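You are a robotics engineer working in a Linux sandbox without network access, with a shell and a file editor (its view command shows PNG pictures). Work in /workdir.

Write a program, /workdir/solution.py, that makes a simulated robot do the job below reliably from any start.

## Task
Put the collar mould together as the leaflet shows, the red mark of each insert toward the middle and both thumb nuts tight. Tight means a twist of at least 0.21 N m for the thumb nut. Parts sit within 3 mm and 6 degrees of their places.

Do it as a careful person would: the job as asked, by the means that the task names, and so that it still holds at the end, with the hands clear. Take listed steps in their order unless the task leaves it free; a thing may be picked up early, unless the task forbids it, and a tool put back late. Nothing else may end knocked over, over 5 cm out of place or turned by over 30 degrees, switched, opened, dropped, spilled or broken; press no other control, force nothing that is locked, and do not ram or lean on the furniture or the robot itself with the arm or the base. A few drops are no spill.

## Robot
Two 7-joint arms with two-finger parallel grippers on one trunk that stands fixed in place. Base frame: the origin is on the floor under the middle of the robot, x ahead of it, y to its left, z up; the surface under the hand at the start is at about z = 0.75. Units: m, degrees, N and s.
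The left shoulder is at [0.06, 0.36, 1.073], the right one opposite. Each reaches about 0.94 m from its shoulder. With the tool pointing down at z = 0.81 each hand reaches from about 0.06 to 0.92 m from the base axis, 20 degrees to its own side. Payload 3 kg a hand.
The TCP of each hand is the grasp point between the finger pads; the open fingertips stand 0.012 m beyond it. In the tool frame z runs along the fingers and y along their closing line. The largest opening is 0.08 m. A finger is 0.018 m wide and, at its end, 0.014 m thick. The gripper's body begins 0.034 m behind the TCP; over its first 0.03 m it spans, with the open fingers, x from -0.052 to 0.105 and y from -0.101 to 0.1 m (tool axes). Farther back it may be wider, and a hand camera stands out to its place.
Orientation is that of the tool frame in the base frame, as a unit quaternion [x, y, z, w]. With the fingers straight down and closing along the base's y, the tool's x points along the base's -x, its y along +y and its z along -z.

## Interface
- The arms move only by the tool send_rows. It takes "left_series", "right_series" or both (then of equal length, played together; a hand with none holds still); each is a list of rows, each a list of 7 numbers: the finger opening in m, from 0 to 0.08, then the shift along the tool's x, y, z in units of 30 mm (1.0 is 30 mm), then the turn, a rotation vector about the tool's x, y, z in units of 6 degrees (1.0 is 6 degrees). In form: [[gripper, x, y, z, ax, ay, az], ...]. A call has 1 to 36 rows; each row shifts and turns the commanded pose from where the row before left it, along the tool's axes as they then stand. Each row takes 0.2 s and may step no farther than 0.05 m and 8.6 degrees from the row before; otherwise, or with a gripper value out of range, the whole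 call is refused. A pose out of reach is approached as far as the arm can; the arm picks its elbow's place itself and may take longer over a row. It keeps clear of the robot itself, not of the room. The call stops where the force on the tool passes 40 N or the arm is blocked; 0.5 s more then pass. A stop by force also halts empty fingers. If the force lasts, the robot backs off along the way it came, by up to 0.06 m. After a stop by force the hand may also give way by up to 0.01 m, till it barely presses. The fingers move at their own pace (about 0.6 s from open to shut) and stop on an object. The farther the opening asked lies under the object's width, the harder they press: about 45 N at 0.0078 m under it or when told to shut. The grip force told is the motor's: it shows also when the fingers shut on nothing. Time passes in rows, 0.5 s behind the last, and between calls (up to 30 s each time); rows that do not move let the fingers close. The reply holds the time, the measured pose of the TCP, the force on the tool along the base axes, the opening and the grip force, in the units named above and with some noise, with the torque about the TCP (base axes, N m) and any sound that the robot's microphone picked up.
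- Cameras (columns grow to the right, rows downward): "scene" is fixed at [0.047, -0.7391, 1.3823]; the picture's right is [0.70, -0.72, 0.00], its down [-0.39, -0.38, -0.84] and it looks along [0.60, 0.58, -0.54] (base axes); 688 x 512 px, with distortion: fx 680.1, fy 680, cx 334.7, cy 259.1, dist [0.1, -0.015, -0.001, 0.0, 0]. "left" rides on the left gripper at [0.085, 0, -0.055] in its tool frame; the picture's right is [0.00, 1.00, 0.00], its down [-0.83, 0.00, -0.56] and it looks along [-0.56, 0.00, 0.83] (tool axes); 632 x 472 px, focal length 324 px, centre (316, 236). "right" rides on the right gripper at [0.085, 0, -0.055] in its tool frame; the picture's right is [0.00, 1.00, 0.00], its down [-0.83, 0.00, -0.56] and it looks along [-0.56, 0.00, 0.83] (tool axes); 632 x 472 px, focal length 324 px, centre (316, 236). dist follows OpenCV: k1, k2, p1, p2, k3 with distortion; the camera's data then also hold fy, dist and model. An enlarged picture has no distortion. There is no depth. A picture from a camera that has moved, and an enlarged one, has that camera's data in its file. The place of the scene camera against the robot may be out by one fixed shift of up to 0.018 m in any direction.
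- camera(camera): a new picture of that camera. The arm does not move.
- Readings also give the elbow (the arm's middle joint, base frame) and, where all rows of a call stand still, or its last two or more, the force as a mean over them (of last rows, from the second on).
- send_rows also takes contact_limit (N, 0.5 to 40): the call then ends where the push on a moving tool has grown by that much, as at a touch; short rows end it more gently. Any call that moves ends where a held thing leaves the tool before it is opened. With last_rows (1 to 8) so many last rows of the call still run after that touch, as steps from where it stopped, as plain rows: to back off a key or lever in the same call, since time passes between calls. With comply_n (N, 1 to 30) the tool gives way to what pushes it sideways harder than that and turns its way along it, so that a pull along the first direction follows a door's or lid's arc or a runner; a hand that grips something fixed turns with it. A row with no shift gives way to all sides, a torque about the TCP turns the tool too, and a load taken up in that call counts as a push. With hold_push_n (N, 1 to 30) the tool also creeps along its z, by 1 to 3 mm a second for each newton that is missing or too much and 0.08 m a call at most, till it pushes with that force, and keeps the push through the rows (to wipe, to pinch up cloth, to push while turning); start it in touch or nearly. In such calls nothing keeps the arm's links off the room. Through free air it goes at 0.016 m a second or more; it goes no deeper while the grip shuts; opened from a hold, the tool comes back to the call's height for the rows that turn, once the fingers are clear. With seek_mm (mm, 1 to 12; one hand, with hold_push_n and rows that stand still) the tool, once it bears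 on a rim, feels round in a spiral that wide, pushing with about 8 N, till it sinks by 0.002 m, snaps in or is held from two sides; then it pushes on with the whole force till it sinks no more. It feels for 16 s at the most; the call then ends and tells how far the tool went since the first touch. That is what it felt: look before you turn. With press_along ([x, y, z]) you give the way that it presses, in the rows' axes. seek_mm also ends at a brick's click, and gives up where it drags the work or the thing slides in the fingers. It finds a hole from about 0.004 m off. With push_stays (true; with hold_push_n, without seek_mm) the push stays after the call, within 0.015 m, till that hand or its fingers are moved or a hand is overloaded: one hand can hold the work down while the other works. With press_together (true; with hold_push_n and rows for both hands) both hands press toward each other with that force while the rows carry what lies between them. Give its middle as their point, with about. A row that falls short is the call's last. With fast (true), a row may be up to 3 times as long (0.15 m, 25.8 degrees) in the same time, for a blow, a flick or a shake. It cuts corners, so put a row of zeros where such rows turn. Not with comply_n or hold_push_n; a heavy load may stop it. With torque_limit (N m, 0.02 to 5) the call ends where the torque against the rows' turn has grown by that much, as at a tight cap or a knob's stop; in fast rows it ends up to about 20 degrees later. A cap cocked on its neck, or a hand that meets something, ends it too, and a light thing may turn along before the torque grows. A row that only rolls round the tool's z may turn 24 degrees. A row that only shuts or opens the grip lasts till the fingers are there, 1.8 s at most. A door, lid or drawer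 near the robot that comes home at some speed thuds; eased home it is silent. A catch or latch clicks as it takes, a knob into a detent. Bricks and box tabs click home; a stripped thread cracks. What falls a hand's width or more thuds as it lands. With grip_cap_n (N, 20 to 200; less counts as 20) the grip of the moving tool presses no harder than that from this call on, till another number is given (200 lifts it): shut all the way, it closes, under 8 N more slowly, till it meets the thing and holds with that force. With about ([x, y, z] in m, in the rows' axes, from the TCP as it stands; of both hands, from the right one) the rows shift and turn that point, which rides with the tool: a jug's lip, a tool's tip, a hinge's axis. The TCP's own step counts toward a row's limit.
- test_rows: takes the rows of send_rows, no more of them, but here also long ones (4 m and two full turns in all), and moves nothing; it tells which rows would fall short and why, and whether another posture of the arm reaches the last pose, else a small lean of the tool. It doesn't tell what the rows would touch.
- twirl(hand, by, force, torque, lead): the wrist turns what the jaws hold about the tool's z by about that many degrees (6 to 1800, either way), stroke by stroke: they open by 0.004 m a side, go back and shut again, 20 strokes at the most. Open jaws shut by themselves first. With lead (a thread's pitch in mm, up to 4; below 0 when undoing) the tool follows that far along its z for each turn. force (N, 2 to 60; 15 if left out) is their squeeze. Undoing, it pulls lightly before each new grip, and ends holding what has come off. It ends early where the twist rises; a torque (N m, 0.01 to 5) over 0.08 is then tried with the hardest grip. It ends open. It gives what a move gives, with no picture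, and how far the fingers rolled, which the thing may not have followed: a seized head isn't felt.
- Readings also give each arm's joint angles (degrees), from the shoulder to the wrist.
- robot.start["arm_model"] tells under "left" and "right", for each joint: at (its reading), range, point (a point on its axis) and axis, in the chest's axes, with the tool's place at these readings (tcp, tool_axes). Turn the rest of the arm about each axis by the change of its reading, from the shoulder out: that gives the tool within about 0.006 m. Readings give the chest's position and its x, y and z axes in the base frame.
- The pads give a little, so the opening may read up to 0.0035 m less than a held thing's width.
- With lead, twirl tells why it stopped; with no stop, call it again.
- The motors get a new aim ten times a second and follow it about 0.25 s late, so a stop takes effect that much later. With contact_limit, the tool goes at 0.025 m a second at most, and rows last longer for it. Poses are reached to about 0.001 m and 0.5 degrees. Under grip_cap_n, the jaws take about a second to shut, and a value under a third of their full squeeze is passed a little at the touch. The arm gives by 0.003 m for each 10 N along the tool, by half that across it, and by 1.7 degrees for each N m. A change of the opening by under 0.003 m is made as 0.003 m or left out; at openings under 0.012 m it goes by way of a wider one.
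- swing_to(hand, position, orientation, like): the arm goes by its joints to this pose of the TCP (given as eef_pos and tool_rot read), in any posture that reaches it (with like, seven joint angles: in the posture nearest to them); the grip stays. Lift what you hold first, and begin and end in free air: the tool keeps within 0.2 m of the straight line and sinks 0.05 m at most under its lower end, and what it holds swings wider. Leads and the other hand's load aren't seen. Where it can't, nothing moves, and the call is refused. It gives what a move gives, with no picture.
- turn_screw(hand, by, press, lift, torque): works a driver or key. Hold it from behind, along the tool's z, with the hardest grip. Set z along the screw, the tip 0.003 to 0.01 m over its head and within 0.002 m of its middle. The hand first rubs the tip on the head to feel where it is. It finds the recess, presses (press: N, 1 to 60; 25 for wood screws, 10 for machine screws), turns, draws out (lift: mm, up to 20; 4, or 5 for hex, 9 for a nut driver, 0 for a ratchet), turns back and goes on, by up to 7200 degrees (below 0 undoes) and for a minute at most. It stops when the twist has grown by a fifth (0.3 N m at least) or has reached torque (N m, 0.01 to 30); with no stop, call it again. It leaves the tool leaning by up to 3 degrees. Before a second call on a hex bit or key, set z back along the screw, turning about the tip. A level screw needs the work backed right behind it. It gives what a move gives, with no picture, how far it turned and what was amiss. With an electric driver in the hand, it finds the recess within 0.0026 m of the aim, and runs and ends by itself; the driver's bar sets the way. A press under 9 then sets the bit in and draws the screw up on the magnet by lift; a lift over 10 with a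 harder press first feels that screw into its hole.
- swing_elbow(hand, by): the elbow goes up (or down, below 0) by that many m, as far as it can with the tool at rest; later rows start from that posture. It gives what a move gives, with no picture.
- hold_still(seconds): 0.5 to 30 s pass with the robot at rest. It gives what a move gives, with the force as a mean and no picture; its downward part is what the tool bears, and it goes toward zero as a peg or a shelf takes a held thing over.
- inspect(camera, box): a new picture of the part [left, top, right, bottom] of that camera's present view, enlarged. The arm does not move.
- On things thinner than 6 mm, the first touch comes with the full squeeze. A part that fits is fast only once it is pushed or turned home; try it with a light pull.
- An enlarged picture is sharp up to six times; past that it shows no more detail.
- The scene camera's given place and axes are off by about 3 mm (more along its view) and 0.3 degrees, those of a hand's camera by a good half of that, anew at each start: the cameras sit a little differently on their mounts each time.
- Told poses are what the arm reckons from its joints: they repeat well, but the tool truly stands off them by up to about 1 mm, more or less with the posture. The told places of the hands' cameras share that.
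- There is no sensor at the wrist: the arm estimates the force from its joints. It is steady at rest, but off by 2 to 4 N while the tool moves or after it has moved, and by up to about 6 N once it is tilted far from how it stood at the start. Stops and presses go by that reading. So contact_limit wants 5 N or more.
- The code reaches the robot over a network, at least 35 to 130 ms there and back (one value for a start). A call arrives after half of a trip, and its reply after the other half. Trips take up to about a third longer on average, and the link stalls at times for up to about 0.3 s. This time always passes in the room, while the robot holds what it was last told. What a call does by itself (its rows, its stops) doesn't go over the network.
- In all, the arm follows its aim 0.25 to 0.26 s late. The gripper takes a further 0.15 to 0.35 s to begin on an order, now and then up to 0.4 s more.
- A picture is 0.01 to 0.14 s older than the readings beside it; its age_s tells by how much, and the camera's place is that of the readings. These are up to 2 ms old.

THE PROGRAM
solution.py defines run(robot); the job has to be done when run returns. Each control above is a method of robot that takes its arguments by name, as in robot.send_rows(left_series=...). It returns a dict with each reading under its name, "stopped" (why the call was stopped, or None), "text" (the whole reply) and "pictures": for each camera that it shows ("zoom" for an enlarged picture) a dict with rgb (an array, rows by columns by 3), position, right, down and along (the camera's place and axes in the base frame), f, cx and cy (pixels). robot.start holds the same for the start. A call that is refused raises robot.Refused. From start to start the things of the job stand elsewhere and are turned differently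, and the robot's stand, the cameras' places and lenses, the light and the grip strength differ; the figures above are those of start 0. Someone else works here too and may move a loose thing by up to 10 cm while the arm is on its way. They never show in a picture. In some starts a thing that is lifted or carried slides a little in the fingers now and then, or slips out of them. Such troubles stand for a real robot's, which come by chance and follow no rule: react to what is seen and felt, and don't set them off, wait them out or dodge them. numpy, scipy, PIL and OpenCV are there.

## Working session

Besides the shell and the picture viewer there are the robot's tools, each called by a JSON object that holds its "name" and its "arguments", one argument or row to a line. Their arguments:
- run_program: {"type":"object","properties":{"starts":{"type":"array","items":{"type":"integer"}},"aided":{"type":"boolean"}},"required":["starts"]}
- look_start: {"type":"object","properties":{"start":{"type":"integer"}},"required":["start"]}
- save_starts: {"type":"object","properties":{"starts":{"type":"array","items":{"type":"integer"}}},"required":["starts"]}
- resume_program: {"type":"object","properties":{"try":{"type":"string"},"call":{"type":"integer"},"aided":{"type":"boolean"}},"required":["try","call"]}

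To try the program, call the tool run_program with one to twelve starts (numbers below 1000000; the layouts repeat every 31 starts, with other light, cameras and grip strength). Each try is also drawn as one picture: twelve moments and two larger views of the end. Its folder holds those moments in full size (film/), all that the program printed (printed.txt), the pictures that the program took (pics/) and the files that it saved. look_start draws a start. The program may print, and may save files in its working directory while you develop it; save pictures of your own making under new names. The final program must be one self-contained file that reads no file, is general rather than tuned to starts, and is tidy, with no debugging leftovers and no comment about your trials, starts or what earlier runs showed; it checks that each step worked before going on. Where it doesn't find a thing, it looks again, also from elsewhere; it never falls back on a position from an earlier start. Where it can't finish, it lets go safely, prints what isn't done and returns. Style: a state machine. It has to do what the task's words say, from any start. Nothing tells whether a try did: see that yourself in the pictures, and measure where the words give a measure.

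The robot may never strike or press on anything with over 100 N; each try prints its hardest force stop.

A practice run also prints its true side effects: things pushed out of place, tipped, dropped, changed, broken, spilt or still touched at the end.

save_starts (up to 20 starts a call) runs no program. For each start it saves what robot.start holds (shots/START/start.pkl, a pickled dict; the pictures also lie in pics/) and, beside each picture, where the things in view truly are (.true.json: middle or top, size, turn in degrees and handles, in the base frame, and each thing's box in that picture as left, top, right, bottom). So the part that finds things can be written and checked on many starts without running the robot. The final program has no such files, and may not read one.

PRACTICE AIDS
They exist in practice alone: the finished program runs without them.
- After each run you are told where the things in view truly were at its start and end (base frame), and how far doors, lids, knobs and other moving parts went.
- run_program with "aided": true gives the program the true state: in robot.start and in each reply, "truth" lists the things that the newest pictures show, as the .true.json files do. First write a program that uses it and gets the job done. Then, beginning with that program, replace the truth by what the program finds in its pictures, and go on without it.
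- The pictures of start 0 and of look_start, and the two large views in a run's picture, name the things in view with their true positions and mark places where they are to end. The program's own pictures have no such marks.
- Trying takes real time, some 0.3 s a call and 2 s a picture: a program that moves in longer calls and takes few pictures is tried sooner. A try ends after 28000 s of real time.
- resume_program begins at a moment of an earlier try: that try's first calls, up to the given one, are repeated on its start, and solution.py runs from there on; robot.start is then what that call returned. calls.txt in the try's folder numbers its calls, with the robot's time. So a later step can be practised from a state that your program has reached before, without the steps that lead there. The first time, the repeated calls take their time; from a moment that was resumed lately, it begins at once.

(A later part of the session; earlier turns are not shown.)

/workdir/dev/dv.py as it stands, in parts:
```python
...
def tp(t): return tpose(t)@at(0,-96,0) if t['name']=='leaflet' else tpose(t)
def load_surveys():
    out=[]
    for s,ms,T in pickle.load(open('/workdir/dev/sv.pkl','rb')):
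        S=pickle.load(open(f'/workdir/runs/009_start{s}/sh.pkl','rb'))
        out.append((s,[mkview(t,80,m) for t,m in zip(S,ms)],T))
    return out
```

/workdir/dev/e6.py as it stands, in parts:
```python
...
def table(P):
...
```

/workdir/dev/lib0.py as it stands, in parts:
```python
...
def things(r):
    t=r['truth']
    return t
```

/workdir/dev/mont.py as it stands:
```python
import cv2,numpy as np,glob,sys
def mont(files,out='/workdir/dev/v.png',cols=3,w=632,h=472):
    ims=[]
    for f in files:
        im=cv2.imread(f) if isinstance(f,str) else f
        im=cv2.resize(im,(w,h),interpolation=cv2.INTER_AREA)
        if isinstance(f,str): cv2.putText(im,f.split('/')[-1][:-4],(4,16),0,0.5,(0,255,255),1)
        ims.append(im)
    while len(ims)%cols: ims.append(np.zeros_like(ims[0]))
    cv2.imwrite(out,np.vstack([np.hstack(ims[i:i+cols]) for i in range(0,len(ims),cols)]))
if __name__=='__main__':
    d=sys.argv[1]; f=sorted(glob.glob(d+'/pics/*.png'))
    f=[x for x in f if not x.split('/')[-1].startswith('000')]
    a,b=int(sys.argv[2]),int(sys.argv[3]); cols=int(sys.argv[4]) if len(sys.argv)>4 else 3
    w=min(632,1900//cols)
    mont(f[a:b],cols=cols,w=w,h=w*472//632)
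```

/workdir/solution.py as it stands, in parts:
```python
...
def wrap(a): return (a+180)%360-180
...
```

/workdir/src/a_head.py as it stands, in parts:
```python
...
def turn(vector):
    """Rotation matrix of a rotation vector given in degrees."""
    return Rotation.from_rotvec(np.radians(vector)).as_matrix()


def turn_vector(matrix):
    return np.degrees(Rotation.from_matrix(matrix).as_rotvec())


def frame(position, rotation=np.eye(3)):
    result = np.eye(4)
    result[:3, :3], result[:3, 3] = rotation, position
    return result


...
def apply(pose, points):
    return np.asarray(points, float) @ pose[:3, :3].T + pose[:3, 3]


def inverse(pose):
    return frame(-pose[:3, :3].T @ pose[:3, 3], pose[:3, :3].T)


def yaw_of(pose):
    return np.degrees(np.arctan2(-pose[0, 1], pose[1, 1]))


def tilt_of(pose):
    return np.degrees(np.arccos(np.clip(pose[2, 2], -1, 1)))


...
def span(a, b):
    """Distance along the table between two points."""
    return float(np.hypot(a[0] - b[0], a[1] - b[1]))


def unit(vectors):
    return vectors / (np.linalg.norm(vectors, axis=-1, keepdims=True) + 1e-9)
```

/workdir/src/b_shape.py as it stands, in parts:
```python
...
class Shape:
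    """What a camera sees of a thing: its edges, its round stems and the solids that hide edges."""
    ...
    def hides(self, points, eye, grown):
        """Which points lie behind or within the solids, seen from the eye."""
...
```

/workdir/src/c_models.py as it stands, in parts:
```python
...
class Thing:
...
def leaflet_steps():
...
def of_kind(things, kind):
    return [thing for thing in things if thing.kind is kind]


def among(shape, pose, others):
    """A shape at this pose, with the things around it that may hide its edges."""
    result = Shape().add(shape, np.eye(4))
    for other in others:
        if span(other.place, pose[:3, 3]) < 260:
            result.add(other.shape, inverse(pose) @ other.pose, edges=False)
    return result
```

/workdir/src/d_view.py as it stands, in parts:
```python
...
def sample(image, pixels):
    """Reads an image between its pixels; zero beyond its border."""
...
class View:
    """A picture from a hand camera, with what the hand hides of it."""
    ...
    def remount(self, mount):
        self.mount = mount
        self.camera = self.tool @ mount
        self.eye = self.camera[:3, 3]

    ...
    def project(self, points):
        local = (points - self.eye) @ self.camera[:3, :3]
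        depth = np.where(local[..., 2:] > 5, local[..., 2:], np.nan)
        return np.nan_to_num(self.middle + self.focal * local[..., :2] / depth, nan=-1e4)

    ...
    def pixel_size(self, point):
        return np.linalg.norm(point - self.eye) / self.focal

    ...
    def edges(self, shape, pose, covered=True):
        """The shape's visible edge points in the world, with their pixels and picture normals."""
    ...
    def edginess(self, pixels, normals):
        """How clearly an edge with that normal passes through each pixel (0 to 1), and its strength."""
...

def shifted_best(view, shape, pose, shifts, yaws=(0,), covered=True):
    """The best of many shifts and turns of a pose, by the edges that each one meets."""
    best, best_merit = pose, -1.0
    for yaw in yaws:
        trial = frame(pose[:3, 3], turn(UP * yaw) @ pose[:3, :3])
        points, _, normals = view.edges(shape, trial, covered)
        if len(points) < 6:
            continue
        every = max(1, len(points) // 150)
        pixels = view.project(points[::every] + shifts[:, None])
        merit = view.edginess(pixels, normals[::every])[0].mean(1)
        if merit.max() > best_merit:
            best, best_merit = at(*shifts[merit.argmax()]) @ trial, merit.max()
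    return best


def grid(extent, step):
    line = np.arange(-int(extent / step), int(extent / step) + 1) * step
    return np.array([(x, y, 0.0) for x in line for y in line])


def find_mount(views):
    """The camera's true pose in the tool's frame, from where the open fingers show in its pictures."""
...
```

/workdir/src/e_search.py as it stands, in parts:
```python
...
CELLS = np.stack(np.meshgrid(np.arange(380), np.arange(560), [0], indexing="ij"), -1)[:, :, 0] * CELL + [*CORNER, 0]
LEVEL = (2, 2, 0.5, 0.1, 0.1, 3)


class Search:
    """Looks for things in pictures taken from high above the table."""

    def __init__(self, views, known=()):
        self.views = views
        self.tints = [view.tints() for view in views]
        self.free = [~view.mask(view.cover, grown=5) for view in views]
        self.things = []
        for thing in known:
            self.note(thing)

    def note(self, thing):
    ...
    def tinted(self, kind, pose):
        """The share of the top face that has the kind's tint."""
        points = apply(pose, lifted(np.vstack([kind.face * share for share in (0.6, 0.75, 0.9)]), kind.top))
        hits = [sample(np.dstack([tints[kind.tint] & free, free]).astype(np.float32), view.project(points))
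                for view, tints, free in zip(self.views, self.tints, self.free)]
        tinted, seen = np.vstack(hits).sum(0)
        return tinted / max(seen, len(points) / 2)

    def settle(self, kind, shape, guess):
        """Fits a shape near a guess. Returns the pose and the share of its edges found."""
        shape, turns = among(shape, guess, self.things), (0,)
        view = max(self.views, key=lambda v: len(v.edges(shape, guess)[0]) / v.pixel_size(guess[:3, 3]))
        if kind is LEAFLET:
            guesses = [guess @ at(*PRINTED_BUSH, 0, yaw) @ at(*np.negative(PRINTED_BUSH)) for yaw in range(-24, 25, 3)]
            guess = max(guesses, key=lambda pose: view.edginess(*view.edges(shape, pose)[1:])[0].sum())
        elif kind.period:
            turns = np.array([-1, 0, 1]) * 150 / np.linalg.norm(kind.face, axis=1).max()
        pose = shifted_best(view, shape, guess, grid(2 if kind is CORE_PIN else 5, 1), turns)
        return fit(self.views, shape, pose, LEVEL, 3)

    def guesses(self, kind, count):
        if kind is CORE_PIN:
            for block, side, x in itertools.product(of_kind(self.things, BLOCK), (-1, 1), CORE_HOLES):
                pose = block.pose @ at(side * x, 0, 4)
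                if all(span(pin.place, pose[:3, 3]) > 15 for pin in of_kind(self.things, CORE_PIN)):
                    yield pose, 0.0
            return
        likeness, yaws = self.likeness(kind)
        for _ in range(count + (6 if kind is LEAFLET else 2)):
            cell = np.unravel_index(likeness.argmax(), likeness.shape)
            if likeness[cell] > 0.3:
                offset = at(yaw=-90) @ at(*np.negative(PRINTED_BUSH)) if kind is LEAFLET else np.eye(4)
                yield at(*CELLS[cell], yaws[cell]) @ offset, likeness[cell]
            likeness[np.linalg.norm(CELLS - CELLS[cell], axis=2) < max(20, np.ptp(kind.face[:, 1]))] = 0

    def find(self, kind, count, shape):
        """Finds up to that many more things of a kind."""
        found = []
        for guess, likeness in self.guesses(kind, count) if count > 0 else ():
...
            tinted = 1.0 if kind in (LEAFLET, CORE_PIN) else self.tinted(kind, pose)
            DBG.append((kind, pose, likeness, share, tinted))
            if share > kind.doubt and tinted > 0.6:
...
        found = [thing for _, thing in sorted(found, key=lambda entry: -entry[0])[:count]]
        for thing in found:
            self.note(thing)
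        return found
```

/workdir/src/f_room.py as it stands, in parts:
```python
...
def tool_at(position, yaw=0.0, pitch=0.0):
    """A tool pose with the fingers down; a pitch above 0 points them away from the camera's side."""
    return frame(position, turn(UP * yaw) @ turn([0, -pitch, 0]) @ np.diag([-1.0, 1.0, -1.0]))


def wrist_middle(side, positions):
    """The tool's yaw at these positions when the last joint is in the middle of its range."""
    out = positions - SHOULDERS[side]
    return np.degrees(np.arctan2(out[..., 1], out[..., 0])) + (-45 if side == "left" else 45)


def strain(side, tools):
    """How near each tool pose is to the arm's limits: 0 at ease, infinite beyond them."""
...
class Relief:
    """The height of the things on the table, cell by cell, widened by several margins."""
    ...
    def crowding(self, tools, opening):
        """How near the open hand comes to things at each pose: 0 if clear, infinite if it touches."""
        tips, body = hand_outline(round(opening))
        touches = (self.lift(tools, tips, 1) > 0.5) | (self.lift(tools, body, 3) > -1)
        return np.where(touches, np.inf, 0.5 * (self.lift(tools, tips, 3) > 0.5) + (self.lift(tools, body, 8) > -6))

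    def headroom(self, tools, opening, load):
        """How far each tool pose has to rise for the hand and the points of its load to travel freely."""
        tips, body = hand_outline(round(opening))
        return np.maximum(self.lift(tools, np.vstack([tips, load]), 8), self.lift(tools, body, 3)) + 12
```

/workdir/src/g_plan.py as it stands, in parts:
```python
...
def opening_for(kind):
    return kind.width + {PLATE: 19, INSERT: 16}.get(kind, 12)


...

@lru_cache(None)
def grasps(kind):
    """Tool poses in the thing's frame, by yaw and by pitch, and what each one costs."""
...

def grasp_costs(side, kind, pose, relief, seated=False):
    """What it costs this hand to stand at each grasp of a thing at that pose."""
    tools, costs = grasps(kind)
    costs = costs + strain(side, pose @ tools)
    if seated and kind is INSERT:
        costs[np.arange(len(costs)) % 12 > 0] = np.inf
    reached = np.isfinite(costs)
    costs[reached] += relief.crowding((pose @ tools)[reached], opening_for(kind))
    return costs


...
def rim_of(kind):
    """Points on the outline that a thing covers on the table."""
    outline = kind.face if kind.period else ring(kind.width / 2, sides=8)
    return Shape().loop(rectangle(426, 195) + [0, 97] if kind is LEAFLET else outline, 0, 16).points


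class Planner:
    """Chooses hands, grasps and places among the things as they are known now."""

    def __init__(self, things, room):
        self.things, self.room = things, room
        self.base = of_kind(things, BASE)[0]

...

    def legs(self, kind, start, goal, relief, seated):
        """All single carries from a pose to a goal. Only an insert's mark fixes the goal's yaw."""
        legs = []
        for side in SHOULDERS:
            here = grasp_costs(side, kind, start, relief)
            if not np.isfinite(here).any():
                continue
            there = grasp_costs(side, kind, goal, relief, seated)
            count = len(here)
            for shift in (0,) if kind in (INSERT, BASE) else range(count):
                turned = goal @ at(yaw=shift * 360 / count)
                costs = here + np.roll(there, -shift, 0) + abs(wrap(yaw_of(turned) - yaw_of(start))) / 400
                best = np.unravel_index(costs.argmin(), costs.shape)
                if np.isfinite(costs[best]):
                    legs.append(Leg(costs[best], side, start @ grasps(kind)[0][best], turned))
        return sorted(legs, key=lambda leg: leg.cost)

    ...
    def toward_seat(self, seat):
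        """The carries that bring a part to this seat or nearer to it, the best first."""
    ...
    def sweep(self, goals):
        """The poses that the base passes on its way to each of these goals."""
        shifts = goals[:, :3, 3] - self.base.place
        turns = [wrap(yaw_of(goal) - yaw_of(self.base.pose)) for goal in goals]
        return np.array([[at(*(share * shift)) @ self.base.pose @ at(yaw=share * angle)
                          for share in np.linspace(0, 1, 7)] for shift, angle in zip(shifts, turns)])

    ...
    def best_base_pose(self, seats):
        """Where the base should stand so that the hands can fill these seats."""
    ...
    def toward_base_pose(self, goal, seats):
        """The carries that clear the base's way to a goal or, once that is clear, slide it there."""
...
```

```bash
cd /workdir; python - <<'E'
s=open('src/d_view.py').read()
old=s[s.index("def shifted_best"):s.index("def grid(")]
new='''def shifted_best(view, shape, pose, shifts, turns=(UP * 0,), covered=True):
    """The best of many shifts and turns of a pose, by the edges that each one meets."""
    best, best_merit = pose, -1.0
    for vector in turns:
        trial = frame(pose[:3, 3], turn(vector) @ pose[:3, :3])
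        points, _, normals = view.edges(shape, trial, covered)
        if len(points) < 6:
            continue
        every = max(1, len(points) // 150)
        pixels = view.project(points[::every] + shifts[:, None])
        merit = view.edginess(pixels, normals[::every])[0].mean(1)
        if merit.max() > best_merit:
            best, best_merit = at(*shifts[merit.argmax()]) @ trial, merit.max()
    return best


'''
s=s.replace(old,new)
s+='''

def toward_mark(views, pose):
    """An insert's pose, turned so that its x points to the red mark, and how plain that mark is."""
    patch = np.array([(radius, y, 25.7) for radius in (19.5, 21, 22.5) for y in (-1, 0, 1)])
    redness = np.zeros(6)
    for corner in range(6):
        points, tones = apply(pose @ at(yaw=60 * corner), patch), []
        for view in views:
            pixels = view.project(points)
            seen = view.inside(pixels) & ~view.cover.hides(points, view.eye, 1.0)
            tones += list(np.log(sample(view.rgb, pixels[seen]) + 6) @ [1, -1, 0])
        redness[corner] = np.percentile(tones, 70) if tones else np.nan
    redness = np.nan_to_num(redness, nan=np.nanmin(np.append(redness, 1)))
    second, first = np.argsort(redness)[-2:]
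    return pose @ at(yaw=60 * first), redness[first] - redness[second]
'''
open('src/d_view.py','w').write(s)

s=open('src/e_search.py').read()
old=s[s.index("    def settle("):]
new='''    def settle(self, kind, shape, guess):
        """Fits a shape near a guess. Returns the pose and the share of its edges found."""
        shape = among(shape, guess, self.things)
        view = max(self.views, key=lambda v: len(v.edges(shape, guess)[0]) / v.pixel_size(guess[:3, 3]))
        if kind is LEAFLET:
            guesses = [guess @ at(*PRINTED_BUSH, 0, yaw) @ at(*np.negative(PRINTED_BUSH)) for yaw in range(-24, 25, 3)]
            guess = max(guesses, key=lambda pose: view.edginess(*view.edges(shape, pose)[1:])[0].sum())
        pose = shifted_best(view, shape, guess, grid(2 if kind is CORE_PIN else 5, 1), small_turns(kind, 1))
        pose, share = fit(self.views, shape, pose, resting(kind), 3)
        pose = at(*pose[:2, 3], guess[2, 3], yaw_of(pose))
        return toward_mark(self.views, pose)[0] if kind is INSERT else pose, share

    def guesses(self, kind, count):
        if kind is CORE_PIN:
            for block, side, x in itertools.product(of_kind(self.things, BLOCK), (-1, 1), CORE_HOLES):
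                yield block.pose @ at(side * x, 0, 4), 0.5
            return
        likeness, yaws = self.likeness(kind)
        offset = at(yaw=-90) @ at(*np.negative(PRINTED_BUSH)) if kind is LEAFLET else np.eye(4)
        for _ in range(count + (6 if kind is LEAFLET else 3)):
            cell = np.unravel_index(likeness.argmax(), likeness.shape)
            if likeness[cell] > 0.3:
                yield at(*CELLS[cell], yaws[cell]) @ offset, likeness[cell]
            likeness[np.linalg.norm(CELLS - CELLS[cell], axis=2) < max(20, np.ptp(kind.face[:, 1]))] = 0

    def find(self, kind, count, shape, earlier=()):
        """Finds up to that many things of a kind, trying their earlier poses too."""
        found = []
        for guess, likeness in [*self.guesses(kind, count), *((pose, 0.5) for pose in earlier)] if count else ():
            if kind is BASE and earlier and guess[:3, 0] @ earlier[0][:3, 0] < 0:
                guess = guess @ at(yaw=180)
            pose, share = self.settle(kind, shape, guess)
            if share > kind.doubt and (kind in (LEAFLET, CORE_PIN) or self.tinted(kind, pose) > 0.6):
                found.append((share + likeness, Thing(kind, pose, shape)))
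        for _, thing in sorted(found, key=lambda entry: -entry[0]):
            same = of_kind(self.things, kind)
            if len(same) < count and all(span(thing.place, other.place) > kind.width for other in same):
                self.note(thing)


def resting(kind):
    """How far a fit may shift and turn a thing that stands on the table."""
    return 2, 2, 0.6, 0.1, 0.1, 3 if kind.period else 0


def small_turns(kind, count):
    """Turns about the vertical that move a thing's rim by a few millimetres each."""
    step = 150 / np.linalg.norm(kind.face, axis=1).max()
    return [UP * step * k for k in range(-count, count + 1)] if kind.period and kind is not LEAFLET else [UP * 0]


def locate(views, thing, others):
    """The pose of a thing in pictures from near by, or None if it is not about where it was."""
    shape = among(thing.shape, thing.pose, others)
    pose = shifted_best(views[0], shape, thing.pose, grid(7, 0.7), small_turns(thing.kind, 2))
    pose, share = fit(views, shape, pose, resting(thing.kind), 2)
    return pose if share > 0.7 * thing.kind.doubt + 0.05 else None


def locate_held(views, kind, hold):
    """The pose, in the tool's frame, of a thing between the fingers, or None if it cannot be made out."""
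    tool = views[0].tool
    axes, leeway = tool[:3, :3], np.array([2, 0.4, 1, 0.7, 3, 1.0 if kind.period else 0])
    best, best_share = fit(views, kind.shape, tool @ hold, leeway, 3, axes)
    if best_share < 0.7:
        shifts = grid(16, 1)[:, [0, 2, 1]] @ axes.T
        turns = [axes[:, 1] * angle for angle in range(-30, 31, 2 if kind is PLATE else 5)]
        turns += small_turns(kind, 4) if kind is INSERT else []
        pose = shifted_best(views[-1], kind.shape, tool @ hold, shifts, turns)
        for _ in range(3):
            pose, share = fit(views, kind.shape, pose, leeway * (3, 1, 6, 1, 2, 3), 2, axes)
        if share > best_share + 0.06:
            best, best_share = pose, share
    return inverse(tool) @ best if best_share > 0.7 * kind.doubt + 0.05 else None
'''
s=s.replace(old,new).replace("LEVEL = (2, 2, 0.5, 0.1, 0.1, 3)\n","")
s=s.replace("def __init__(self, views, known=()):","def __init__(self, views):").replace('''        for thing in known:
            self.note(thing)
''','')
open('src/e_search.py','w').write(s)

s=open('src/g_plan.py').read()
old=s[s.index("def grasp_costs"):s.index("@lru_cache(None)\ndef rim_of")]
s=s.replace(old,"")
s=s.replace('''    def __init__(self, things, room):
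        self.things, self.room = things, room
''','''    def __init__(self, things, room, shunned=()):
        self.things, self.room, self.shunned = things, room, shunned
''').replace('''    def legs(self''','''    def grasp_costs(self, side, kind, pose, relief, seated=False):
        """What it costs this hand to stand at each grasp of a thing at that pose."""
        tools, costs = grasps(kind)
        tools = pose @ tools
        costs = costs + strain(side, tools)
        if seated and kind is INSERT:
            costs[np.arange(len(costs)) % 12 > 0] = np.inf
        for tool in (tool for hand, tool in self.shunned if hand == side):
            near = np.linalg.norm(tools[..., :3, 3] - tool[:3, 3], axis=-1) < 20
            costs += 6 * near * (np.linalg.norm(tools[..., :3, :3] - tool[:3, :3], axis=(-1, -2)) < 0.42)
        reached = np.isfinite(costs)
        costs[reached] += relief.crowding(tools[reached], opening_for(kind))
        return costs

    def legs(self''')
import re
s=re.sub(r'(?<![.\w])(?<!def )grasp_costs\(','self.grasp_costs(',s)
open('src/g_plan.py','w').write(s)
E
cat > src/h_hand.py <<'E'


# ---------------------------------------------------------------- the hands

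class Trouble(Exception):
    """A step did not go as it should."""


class Hand:
    def __init__(self, robot, side):
        self.robot, self.side = robot, side
        self.mount = None
        self.grip = 80.0
        self.read(robot.start)

    def read(self, reply):
        position, quaternion = reply[f"{self.side}_eef_pos"], reply[f"{self.side}_tool_rot"]
        self.pose = frame(np.array(position) * 1000 - TABLE_ORIGIN, Rotation.from_quat(quaternion).as_matrix())
        self.opening = reply[f"{self.side}_opening"] * 1000
        self.elbow = np.array(reply[f"{self.side}_elbow"]) * 1000 - TABLE_ORIGIN
        return reply["stopped"]

    def wound(self, pose):
        """A tool pose's yaw, counted within the range of the wrist."""
        middle = wrist_middle(self.side, pose[:3, 3])
        return middle + wrap(yaw_of(pose) - middle)

    def between(self, start, end, step=45.0, angle=8.3):
        """Tool poses on the straight way from one pose to another."""
        yaws = np.array([self.wound(start), self.wound(end)])
        lean = turn(-UP * yaws[0]) @ start[:3, :3]
        change = turn_vector(lean.T @ turn(-UP * yaws[1]) @ end[:3, :3])
        shift = end[:3, 3] - start[:3, 3]
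        count = int(max(np.linalg.norm(shift) / step, (np.ptp(yaws) + np.linalg.norm(change)) / angle)) + 1
        return [frame(start[:3, 3] + share * shift,
                      turn(UP * (yaws[0] + share * (yaws[1] - yaws[0]))) @ lean @ turn(share * change))
                for share in np.arange(1, count + 1) / count]

    def row(self, shift=(0, 0, 0), rotation=(0, 0, 0)):
        return [float(value) for value in (self.grip / 1000, *np.divide(shift, 30), *np.divide(rotation, 6))]

    def rows(self, poses, step=45.0, angle=8.3):
        rows, last = [], self.pose
        for pose in poses:
            for point in self.between(last, pose, step, angle):
                change, last = inverse(last) @ point, point
                rows.append(self.row(change[:3, 3], turn_vector(change[:3, :3])))
        return rows

    def send(self, rows, **options):
        """Plays rows and tells why they were stopped, if they were."""
        for first in range(0, len(rows), 36):
            stopped = self.read(self.robot.send_rows(**{f"{self.side}_series": rows[first:first + 36]}, **options))
            if stopped:
                return stopped
        return None

    def move(self, *poses, step=45.0, angle=8.3, **options):
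        """Goes through these poses, which are expected to be free."""
        stopped = self.send(self.rows(poses, step, angle), **options)
        miss = inverse(self.pose) @ poses[-1]
        if stopped or np.linalg.norm(miss[:3, 3]) > 6 or np.linalg.norm(turn_vector(miss[:3, :3])) > 4:
            raise Trouble(f"the {self.side} hand did not get through: {stopped or 'it fell short'}")

    def reaches(self, poses):
        reply = self.robot.test_rows(**{f"{self.side}_series": self.rows(poses, 300, 60)})
        return f"{self.side} hand would fall short" not in reply

    def set_grip(self, opening):
        self.grip = opening
        return self.send([self.row()])

    def roll(self, angle):
        """Rows that turn the tool about its own axis; above 0 they tighten a thread."""
        count = int(abs(angle) / 23.9) + 1
        return [self.row(rotation=(0, 0, angle / count))] * count

    def raise_elbow(self):
        """Brings the elbow back above the arm when it has swung to the side."""
        out = unit((self.pose[:3, 3] - SHOULDERS[self.side])[:2])
        x, y, _ = self.elbow - SHOULDERS[self.side]
        if abs(out[0] * y - out[1] * x) > 110:
            self.read(self.robot.swing_elbow(hand=self.side, by=0.2))

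    def route(self, goal, relief, load):
        """The lowest way over the things on the table to a pose above the goal."""
        options = []
        for limit in max(self.pose[0, 3], goal[0, 3]) - np.array([0, 50, 100, 150, 220, 300]):
            corners = [self.pose, *(at(x=min(0, limit - pose[0, 3])) @ pose for pose in (self.pose, goal)), goal]
            legs = [self.between(a, b, 15, 6) for a, b in zip(corners, corners[1:])]
            way = np.array([self.pose] + sum(legs, []))
            needed = way[:, 2, 3] + relief.headroom(way, self.opening if len(load) else self.grip, load)
            corners = [at(z=max(0, needed.max() - pose[2, 3])) @ pose for pose in corners]
            way[:, 2, 3] = np.maximum(way[:, 2, 3], needed.max())
            cost = 3 * needed.max() + 15 * len(way) + 2000 * np.isinf(strain(self.side, way)).mean()
            corners += [at(z=max(0, needed[-1] - goal[2, 3])) @ goal]
            options.append((cost, corners))
        return min(options, key=lambda option: option[0])[1]

    def travel(self, goal, relief, load=np.zeros((0, 3))):
        """Rises, crosses the table and comes down to the goal, or to where it is still clear above it."""
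        raised, *corners, end = self.route(goal, relief, load)
        if raised[2, 3] > self.pose[2, 3] + 2:
            self.move(raised, step=25)
        kept = [pose for pose, after in zip(corners, corners[1:]) if min(span(pose[:3, 3], after[:3, 3]),
                                                                         span(pose[:3, 3], raised[:3, 3])) > 1]
        self.move(*kept, corners[-1])
        if end[2, 3] < corners[-1][2, 3] - 2:
            self.move(end, step=25)
        self.raise_elbow()

    def look(self):
        reply = self.robot.camera(camera=self.side)
        self.read(reply)
        return View(reply["pictures"][self.side], self.pose, self.opening, self.mount)

    def look_closely(self, point, radius):
        """A whole picture and an enlarged one of the surroundings of a point."""
        view = self.look()
        half = np.clip(radius / view.pixel_size(point), 40, 200) * view.size / view.size[1]
        middle = np.clip(view.project(point), half, view.size - half)
        reply = self.robot.inspect(camera=self.side, box=[int(value) for value in (*middle - half, *middle + half)])
        return [view, View(reply["pictures"]["zoom"], self.pose, self.opening, view.mount)]
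E
cat > src/j_job.py <<'E'


# ---------------------------------------------------------------- the job

STROKE = 260.0          # of the wrist, when it turns a nut
THREAD = 1.5            # pitch of the studs
NUT_DOWN = 54.0         # height of a nut's foot on the cover plate
TWIST = 0.27            # N m that a nut has to bear without turning


class Job:
    """The state machine. Each state is a method that returns the next one."""

    def __init__(self, robot):
        self.robot = robot
        self.hands = {side: Hand(robot, side) for side in SHOULDERS}
        self.seats = leaflet_steps()
        self.tight = []
        self.things, self.shunned = [], []
        self.room = self.base_goal = None
        self.leg = self.hold = None
        self.setbacks = self.tries = self.carries = 0

    def run(self):
        state = self.survey
        while state:
            try:
                state = state()
            except (Trouble, self.robot.Refused) as trouble:
                print(f"{state.__name__}: {trouble}")
                self.setbacks += 1
                state = self.recover if self.setbacks <= 10 else self.finish

    # what is known

    @property
    def base(self):
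        return of_kind(self.things, BASE)[0]

    @property
    def hand(self):
        return self.hands[self.leg.side]

    def open_seats(self):
        return [seat for seat in self.seats if not seat.filled]

    def others(self, *left_out):
        return [thing for thing in self.things if thing not in left_out]

    def planner(self):
        return Planner(self.things, self.room, self.shunned)

    def mould_shape(self, without=None):
        shape = Shape().add(BASE.shape, np.eye(4))
        for seat in self.seats:
            if seat.filled and seat is not without:
                shape.add(seat.kind.shape, seat.offset)
        return shape

    def park(self, hand):
        side = np.sign(SHOULDERS[hand.side][1])
        rest = tool_at([390, side * 370, 400])
        if np.linalg.norm(hand.pose[:3, 3] - rest[:3, 3]) > 20:
            hand.travel(rest, Relief(self.things))

    def take_turn(self, side):
        for hand in self.hands.values():
            if hand.side != side:
                self.park(hand)

    def sight(self, views, thing, hiding=()):
        """Finds a thing in close pictures, notes where it is and returns its pose as this hand sees it."""
        pose = locate(views, thing, [*self.others(thing, *(other for other, _ in hiding)),
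                                     *(Thing(other.kind, pose, other.shape) for other, pose in hiding)])
        if pose is None:
            raise Trouble(f"the {thing.kind.name} is not where it was")
        if thing.kind is INSERT:
            pose, plain = toward_mark(views, pose)
            if plain < 0.1:
                raise Trouble("the red mark of the insert cannot be made out")
        thing.pose = at(*(pose - thing.pose)[:2, 3]) @ thing.pose @ at(yaw=wrap(yaw_of(pose) - yaw_of(thing.pose)))
        return pose

    # states

    def survey(self):
        """Looks at the whole table, from more and more places until all that is needed is found."""
        views = {side: [] for side in self.hands}
        wanted = {kind: sum(seat.kind is kind for seat in self.open_seats()) if kind.hold else 1 for kind in KINDS}
        wanted[BASE], earlier = 1, self.things
        x = min(self.base.place[0] - 40, 720) if earlier else 500
        rounds = ((0, 160, -160, 0), (0, 330, -340, 0), (30, 40, -430, 0), (-60, 380, -40, 0), (0, 200, -200, 60))
        for number, (ahead, *sideways, yaw) in enumerate(rounds):
            for (side, hand), y in zip(self.hands.items(), sideways):
                hand.grip = 80.0
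                pitch = -20 if not self.things and not number else -8
                hand.travel(tool_at([max(x + ahead, 430), y, 325], -yaw * np.sign(y), pitch), Relief(self.things))
                views[side].append(hand.look())
                if self.room is None:
                    start = Hand(self.robot, side)
                    hand.mount = find_mount([View(self.robot.start["pictures"][side], start.pose, start.opening),
                                             *views[side]])
                    for view in views[side] if hand.mount is not None else ():
                        view.remount(hand.mount)
            search = Search(sum(views.values(), []))
            for kind in KINDS if number else KINDS[:1]:
                shape = self.mould_shape() if kind is BASE else kind.shape
                search.find(kind, wanted[kind], shape, [thing.pose for thing in of_kind(earlier, kind)])
            missing = [kind.name for kind in KINDS if len(of_kind(search.things, kind)) < wanted[kind]]
            if BASE.name in missing:
                x = 500 + 70 * number
                continue
            x = min(search.things[0].place[0] - 40, 720)
            if number:
                self.things = search.things
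                if not missing:
                    break
        if missing:
            print("not found:", ", ".join(missing))
        if BASE.name in missing:
            return self.finish
        points = [apply(thing.pose, rim_of(thing.kind))[:, :2] for thing in self.things if thing.kind is not LEAFLET]
        points = np.vstack(points + ([] if self.room is None else [self.room]))
        self.room, self.base_goal = np.array([points.min(0), points.max(0)]), None
        return self.choose

    def choose(self):
        """Settles on the next carry, in the leaflet's order."""
        if any(seat.kind is NUT and seat.filled and seat not in self.tight for seat in self.seats):
            return self.screw
        seats, planner = self.open_seats(), self.planner()
        if not seats:
            return self.verify
        if self.carries > 45 or any(not of_kind(self.things, kind) for kind in (seats[0].kind,)):
            return self.finish
        if self.base_goal is None:
            runner_free = any(seat.kind is PLATE for seat in seats)
            self.base_goal = planner.best_base_pose(seats) if runner_free else self.base.pose
        miss = inverse(self.base.pose) @ self.base_goal
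        legs = []
        if np.linalg.norm(miss[:3, 3]) > 10 or abs(yaw_of(miss)) > 6:
            legs = planner.toward_base_pose(self.base_goal, seats)
        if not legs:
            self.base_goal = self.base.pose
            legs = planner.toward_seat(seats[0])
        if not legs:
            raise Trouble(f"no hand can bring the {seats[0].kind.name} to its place")
        self.leg, self.tries = legs[0], 0
        self.carries += 1
        self.take_turn(self.leg.side)
        ends = self.leg.grasp, self.leg.goal @ inverse(self.leg.thing.pose) @ self.leg.grasp
        for count, end in enumerate(ends, 1):
            if not self.hand.reaches([at(z=lift) @ tool for tool in ends[:count] for lift in (50, 0, 50)]):
                self.shunned.append((self.leg.side, end))
                return self.choose
        return self.approach

    def approach(self):
        """Brings the open hand above the thing and looks where exactly it is."""
        hand, thing = self.hand, self.leg.thing
        hand.grip = opening_for(thing.kind)
        hand.travel(at(z=45 + 60 * max(0, -self.leg.grasp[2, 0])) @ self.leg.grasp, Relief(self.things))
        before = thing.pose
        views = hand.look_closely(apply(before, UP * thing.kind.top * 0.7), min(thing.kind.width + 16, 60))
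        pose = self.sight(views, thing)
        if span(pose[:3, 3], before[:3, 3]) > 8 or abs(wrap(yaw_of(pose) - yaw_of(before))) > 10:
            return self.choose
        self.hold = inverse(self.leg.grasp) @ before
        self.leg.grasp = at(*pose[:3, 3] - before[:3, 3]) @ before @ inverse(before) @ at(*before[:3, 3] - thing.place) \
            @ thing.pose @ inverse(self.hold)
        return self.grasp

    def grasp(self):
        hand, kind, tool = self.hand, self.leg.thing.kind, self.leg.grasp
        hold, self.hold = self.hold, None
        hand.move(at(z=hand.pose[2, 3] - tool[2, 3]) @ tool, at(z=kind.top + 18 - kind.hold) @ tool, step=20)
        try:
            hand.move(tool, step=5, contact_limit=9)
        except Trouble:
            self.shunned.append((hand.side, tool))
            raise
        hand.set_grip(0.0)
        if not -4 < hand.opening - kind.width < (8 if kind is INSERT else 2.5):
            raise Trouble(f"the fingers did not take the {kind.name}")
        self.hold = hold
        return self.slide if kind is BASE else self.carry

    def slide(self):
        """Slides the base over the table by its runner block."""
        way = self.planner().sweep(self.leg.goal[None])[0]
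        self.hand.move(*(pose @ inverse(self.base.pose) @ self.hand.pose for pose in way[1:]), step=8, angle=2.5)
        self.base.pose, self.base_goal = self.leg.goal, None
        return self.release

    def carry(self):
        """Takes the part to a point above its goal."""
        kind, tool = self.leg.thing.kind, self.leg.goal @ inverse(self.hold)
        if kind is PLATE and self.leg.seat:
            tool = at(*-65 * tool[:3, 1] * np.sign(tool[:3, 1] @ (tool[:3, 3] - SHOULDERS[self.leg.side]))) @ tool
        load = apply(self.hold, np.vstack([rim_of(kind), rim_of(kind) / 3]))
        self.hand.travel(tool, Relief(self.others(self.leg.thing)), load)
        return self.aim

    def aim(self):
        """Measures how the part sits in the fingers and where its place is."""
        hand, leg, kind = self.hand, self.leg, self.leg.thing.kind
        held = hand.pose @ self.hold
        low = leg.seat.entry if leg.seat else held[2, 3]
        top = apply(held, UP * kind.top)
        views = hand.look_closely((top + [*leg.goal[:2, 3], low]) / 2, 0.4 * (top[2] - low) + min(kind.width, 44) / 2 + 8)
        if hand.opening < kind.width - 4.5:
            raise Trouble(f"the {kind.name} has slipped from the fingers")
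        hold = locate_held(views, kind, self.hold)
        if hold is None:
            raise Trouble(f"the {kind.name} cannot be made out in the fingers")
        self.hold = hold
        if leg.seat:
            inside = inverse(self.base.pose) @ leg.goal
            held = Thing(kind, hand.pose @ hold, kind.shape)
            mould = self.sight(views[:1], self.base, [(leg.thing, held.pose)])
            if leg.seat.host:
                host = leg.seat.host
                pose = mould @ host.offset
                shape = among(host.kind.shape, pose, [held, Thing(BASE, mould, self.mould_shape(host))])
                mould = fit(views, shape, pose, (1, 1, 0.2, 0, 0, 0.3), 1.5)[0] @ inverse(host.offset)
            leg.goal = self.base.pose @ inside
            self.target = at(*(mould @ inside)[:3, 3], yaw_of(mould @ inside))
        else:
            self.target = leg.goal
        return self.lower

    def lower(self):
        """Lets the part down until it rests, feeling for the hole if it stops above it."""
        hand, leg, kind = self.hand, self.leg, self.leg.thing.kind
        tool = self.target @ inverse(self.hold)
        entry = leg.seat.entry - leg.seat.offset[2, 3] if leg.seat else 0
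        hand.move(at(z=max(hand.pose[2, 3] - tool[2, 3], entry + 10)) @ tool, step=20)
        hand.move(at(z=entry + 5) @ tool, step=12)
        hand.send(hand.rows([at(z=-4) @ tool], 4), contact_limit=8)
        for attempt in range(4):
            if (hand.pose @ self.hold)[2, 3] - self.target[2, 3] < 2.2:
                return self.release
            if attempt == 3 or not leg.seat:
                break
            before = hand.pose[2, 3]
            hand.send([hand.row()] * 5, hold_push_n=10, seek_mm=3, press_along=list(-hand.pose[2, :3]))
            if hand.pose[2, 3] > before - 1:
                break
        self.tries += 1
        if self.tries > 3 or not leg.seat:
            raise Trouble(f"the {kind.name} does not go down")
        return self.carry

    def release(self):
        hand, kind = self.hand, self.leg.thing.kind
        hand.set_grip(opening_for(kind))
        self.hold = None
        hand.move(at(z=15) @ hand.pose, at(z=45) @ hand.pose, step=15)
        self.leg.thing.pose = self.leg.goal
        return self.check if self.leg.seat else self.note

    def note(self):
        """Looks where the thing has come to stand on the table."""
        thing = self.leg.thing
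        self.sight([self.hand.look()], thing)
        return self.choose

    def seated(self, views, seat, nominal):
        """A part's pose in the base's frame, measured near a seat, or None if it does not show there."""
        self.base.shape = self.mould_shape(seat)
        part = Thing(seat.kind, self.base.pose @ nominal, seat.kind.shape)
        mould = self.sight(views[:1], self.base, [(part, part.pose)])
        shape = among(seat.kind.shape, mould @ nominal, [Thing(BASE, mould, self.base.shape)])
        pose, share = fit(views, shape, mould @ nominal, (1, 1, 3, 2, 2, 3 if seat.kind.period else 0), 3)
        self.base.shape = self.mould_shape()
        if seat.kind is INSERT:
            pose = toward_mark(views, pose)[0]
        return inverse(mould) @ pose if share > 0.7 * seat.kind.doubt + 0.05 else None

    def check(self):
        """Looks whether the part sits in its place."""
        thing, seat = self.leg.thing, self.leg.seat
        views = self.hand.look_closely(apply(thing.pose, UP * thing.kind.top), min(thing.kind.width, 44) / 2 + 18)
        self.things.remove(thing)
        pose = self.seated(views, seat, seat.offset)
        if pose is None:
            raise Trouble(f"the {thing.kind.name} does not show in its place")
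        miss = inverse(seat.offset) @ pose
        if np.linalg.norm(miss[:3, 3]) > 2.5 or tilt_of(miss) > 5 or abs(yaw_of(miss)) > 5:
            thing.pose = self.base.pose @ pose
            self.things.append(thing)
            return self.choose
        seat.filled = True
        self.base.shape = self.mould_shape()
        print(f"{thing.kind.name} in place")
        return self.choose

    def screw(self):
        """Runs a nut down its stud, stroke by stroke, and makes sure that it bears the twist."""
        seat = next(seat for seat in self.seats if seat.kind is NUT and seat.filled and seat not in self.tight)
        place = (self.base.pose @ seat.offset)[:3, 3]
        side = min(self.hands, key=lambda side: strain(side, tool_at(place, wrist_middle(side, place)))
                   + 0.3 * (side != self.leg.side))
        hand, yaw = self.hands[side], wrist_middle(side, place) + STROKE / 2
        self.take_turn(side)
        hand.grip = opening = NUT.width + 7
        hand.travel(tool_at(place + UP * (NUT.hold + 35), yaw), Relief(self.things))
        place = (self.sight([hand.look()], self.base) @ seat.offset)[:3, 3]
        height, lowest = place[2] + NUT.hold, place[2] - seat.offset[2, 3] + NUT_DOWN + NUT.hold - 1
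        hand.move(tool_at([*place[:2], height + 16], yaw), step=15)
        hand.move(tool_at([*place[:2], height], yaw), step=5, contact_limit=9)
        hand.set_grip(0.0)
        if abs(hand.opening - NUT.width) > 3:
            raise Trouble("the fingers did not take the nut")

        def regrip():
            hand.grip = opening
            rows = [hand.row()] + hand.roll(hand.wound(hand.pose) - yaw)
            rows += [hand.row(apply(inverse(hand.pose), [*place[:2], hand.pose[2, 3]]) * 0)]
            hand.grip = 0.0
            hand.send(rows + [hand.row()])

        stopped = seat.offset[2, 3] < NUT_DOWN + 1 or hand.send(hand.roll(STROKE), hold_push_n=4, torque_limit=0.35)
        borne = False
        for _ in range(16):
            regrip()
            if stopped:
                hand.send(hand.roll(90))
                regrip()
                stopped = hand.read(self.robot.twirl(hand=side, by=40, force=45, torque=TWIST))
                borne, stopped = "torque asked for" in (stopped or ""), None
                if borne:
                    break
            else:
                sink = np.clip(hand.pose[2, 3] - lowest, 0, THREAD * STROKE / 360)
                stopped = hand.send([hand.row((0, 0, sink))] + hand.roll(STROKE), torque_limit=0.35)
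        hand.set_grip(opening + 6)
        hand.move(at(z=15) @ hand.pose, at(z=45) @ hand.pose, step=15)
        down = at(*seat.offset[:2, 3], NUT_DOWN)
        pose = self.seated(hand.look_closely(apply(self.base.pose @ down, UP * NUT.top), 33), seat, down)
        if pose is None or pose[2, 3] > NUT_DOWN + 2 or not borne:
            raise Trouble("the nut is not tight")
        seat.offset = down
        self.base.shape = self.mould_shape()
        self.tight.append(seat)
        print("thumb nut tight")
        return self.choose

    def verify(self):
        return self.finish

    def recover(self):
        """Frees the hands, so that the table can be looked at anew."""
        for hand in self.hands.values():
            if hand.grip == 0:
                if self.hold is not None and hand.opening > self.leg.thing.kind.width - 4.5 and self.leg.thing.kind is not BASE:
                    self.leg.goal, self.leg.seat = self.leg.thing.pose, None
                    load = apply(self.hold, rim_of(self.leg.thing.kind))
                    hand.travel(self.leg.grasp, Relief(self.others(self.leg.thing)), load)
                    hand.send(hand.rows([at(z=-3) @ self.leg.grasp], 4), contact_limit=8)
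                hand.set_grip(min(hand.opening + 14, 80))
        self.hold = None
        return self.survey

    def finish(self):
        """Takes the hands out of the way and tells what is not done."""
        for hand in self.hands.values():
            self.park(hand)
        left = [seat.kind.name for seat in self.open_seats()]
        left += ["tightening a nut"] * (2 - len(self.tight))
        print("not done: " + ", ".join(left) if left else "the mould is together and both nuts are tight")
        return None


def run(robot):
    Job(robot).run()
E
cat > dev/z_dev.py <<'E'


# ---- development instrumentation
import pickle, traceback
_SH = []; _LOG = open('log.txt', 'w'); _T = {'t': 0, 'state': '', 'truth': []}
def _log(*a): print(*a, file=_LOG, flush=True)
np.set_printoptions(precision=1, suppress=True, linewidth=200)
def _p(P): return '(%.1f %.1f %.1f y%.1f t%.1f)' % (*P[:3, 3], yaw_of(P), min(tilt_of(P), 180 - tilt_of(P))) if P is not None else 'None'
_print = print
def print(*a, **k):
    _print(*a, **k)
    if 'file' not in k: _print('PRINT', *a, file=_LOG, flush=True)
class _Spy:
    def __init__(s, r): s.r = r; s.start = r.start; s.Refused = r.Refused; s.n = 0
    def __getattr__(s, name):
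        def call(**k):
            r = getattr(s.r, name)(**k); s.n += 1; _T['t'] = r.get('time', _T['t']); _T['n'] = s.n
            if r.get('truth'): _T['truth'] = r['truth']
            side = k.get('hand') or k.get('camera') or ('left' if 'left_series' in k else 'right')
            opt = {a: b for a, b in k.items() if not a.endswith('series') and a not in ('hand', 'camera', 'box', 'press_along')}
            ex = {a: r[a] for a in r if not a.startswith(('left_', 'right_', 'chest')) and a not in ('stopped', 'text', 'time', 'truth', 'pictures')}
            if name in ('camera', 'inspect'): return r
            if name == 'test_rows':
                if ex: _log('  #%d test' % s.n, ex)
                return r
            P = frame(np.array(r[side + '_eef_pos']) * 1000 - TABLE_ORIGIN, Rotation.from_quat(r[side + '_tool_rot']).as_matrix())
            _log('  #%d %.1f %s %s%d %s %s o%.1f F%s T%.2f el%s' % (s.n, r['time'], side[0], name[:5], len(k.get(side + '_series', [])), opt or '', _p(P), r[side + '_opening'] * 1000, np.round(r[side + '_ft_force']).astype(int), r[side + '_torque'][2], np.round(np.array(r[side + '_elbow']) * 1000 - TABLE_ORIGIN).astype(int)), r['stopped'] or '', ex or '')
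            return r
        return call
_vinit = View.__init__
def _vi(self, picture, tool, opening, mount=None):
    _vinit(self, picture, tool, opening, mount); self.idx = len(_SH)
    _SH.append((_T['state'], {k: picture[k] for k in ('rgb', 'position', 'right', 'down', 'along', 'f', 'cx', 'cy')}, tool, opening, mount, _T['truth']))
View.__init__ = _vi
_fit = fit
def fit(views, shape, pose, *a, **k):
    r = _fit(views, shape, pose, *a, **k)
    if _T['state'] != 'survey':
        _log('    fit v%s n%d' % ([v.idx for v in views], len(shape.points)), _p(r[0]), 'moved', r[0][:3, 3] - pose[:3, 3], 'share %.2f' % r[1])
    return r
_mark = toward_mark
def toward_mark(views, pose):
    r = _mark(views, pose)
    if _T['state'] != 'survey': _log('    mark %.0f plain %.2f' % (yaw_of(r[0]), r[1]))
    return r
def _wrap(name):
    f = getattr(Job, name)
    def g(self):
        _T['state'] = name; _log('%s t=%.0f call %s' % (name.upper(), _T['t'], _T.get('n')))
        r = f(self)
        if name == 'survey':
            _log('  things', [t.kind.name[:4] + _p(t.pose) for t in self.things]); _log('  mounts', [h.mount[:3, 3] if h.mount is not None else None for h in self.hands.values()])
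        if name == 'choose' and r == self.approach:
            l = self.leg; _log('  leg', l.thing.kind.name, l.side, 'cost %.1f' % l.cost, 'grasp', _p(l.grasp), 'goal', _p(l.goal), 'seat' if l.seat else 'table')
        if name == 'aim': _log('  hold', self.hold[:3, 3], 'axis', np.degrees(self.hold[:2, 2]), 'target', _p(self.target), 'tool', _p(self.target @ inverse(self.hold)))
        return r
    g.__name__ = name; setattr(Job, name, g)
for _n in 'survey choose approach grasp slide carry aim lower release note check screw verify recover finish right tip'.split():
    if hasattr(Job, _n): _wrap(_n)
_run = run
def run(robot):
    try: _run(_Spy(robot))
    except Exception: _print(traceback.format_exc()[-900:]); _log(traceback.format_exc())
    finally: pickle.dump(_SH, open('sh.pkl', 'wb')); _print('t=%.0f' % _T['t'])
E
cat > build.sh <<'E'
#!/bin/bash
cd /workdir; cat src/[a-z]_*.py > solution.py
[ "$1" = final ] || cat dev/z_dev.py >> solution.py
python -m py_compile solution.py && python -m pyflakes solution.py 2>/dev/null | head
E
chmod +x build.sh; ./build.sh; cd dev; cat > t15.py <<'E'
from dv import *
for s,vs,T in load_surveys():
    S=Search(vs); o=[]
    for k in KINDS:
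        S.find(k,k.count,k.shape); f=of_kind(S.things,k)
        if len(f)<k.count: o.append('missing '+k.name)
        for t in f:
            c=[tp(x) for x in T if x['name']==k.name]
            if c:
                g=min(c,key=lambda q:span(q[:3,3],t.place)); d=span(g[:3,3],t.place)
                if d>4: o.append('%s d%.0f'%(k.name,d))
                if k is INSERT: o.append('mark %.0f %.2f'%(wrap(yaw_of(t.pose)-yaw_of(g)),toward_mark(vs,t.pose)[1]))
    print(s,o)
E
python t15.py
```

```text
31 ['mark -1 0.54', 'mark -1 0.74']
32 ['mark 1 0.52', 'mark -1 0.58', 'core pin d5']
33 ['mark 2 0.34', 'mark 0 0.41']
34 ['mark 0 0.58', 'mark -0 0.61']
35 ['mark -1 0.47', 'mark -1 0.29']
36 ['leaflet d4', 'mark 1 0.74', 'mark -1 0.57']
37 ['mark -1 0.63', 'mark 1 0.62']
38 ['mark 0 0.77', 'mark 0 0.67']
39 ['mark -0 0.62', 'mark -1 0.49']
40 ['mark 1 0.66', 'mark 3 0.68']
41 ['mark 0 0.59', 'mark -2 0.51']
42 ['mark -3 0.65', 'mark -0 0.56']
```

```bash
cd /workdir; python - <<'E'
s=open('src/j_job.py').read()
old=s[s.index("        self.hold = inverse(self.leg.grasp) @ before"):s.index("        return self.grasp\n")]
s=s.replace(old,"        self.leg.grasp = at(z=pose[2, 3] - before[2, 3]) @ thing.pose @ inverse(before) @ self.leg.grasp\n")
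s=s.replace("        hold, self.hold = self.hold, None\n","").replace("        self.hold = hold\n        return self.slide","        self.hold = inverse(tool) @ self.leg.thing.pose\n        return self.slide")
s=s.replace("            rows += [hand.row(apply(inverse(hand.pose), [*place[:2], hand.pose[2, 3]]) * 0)]\n","")
open('src/j_job.py','w').write(s)
E
./build.sh
```

```text
(no output)
```

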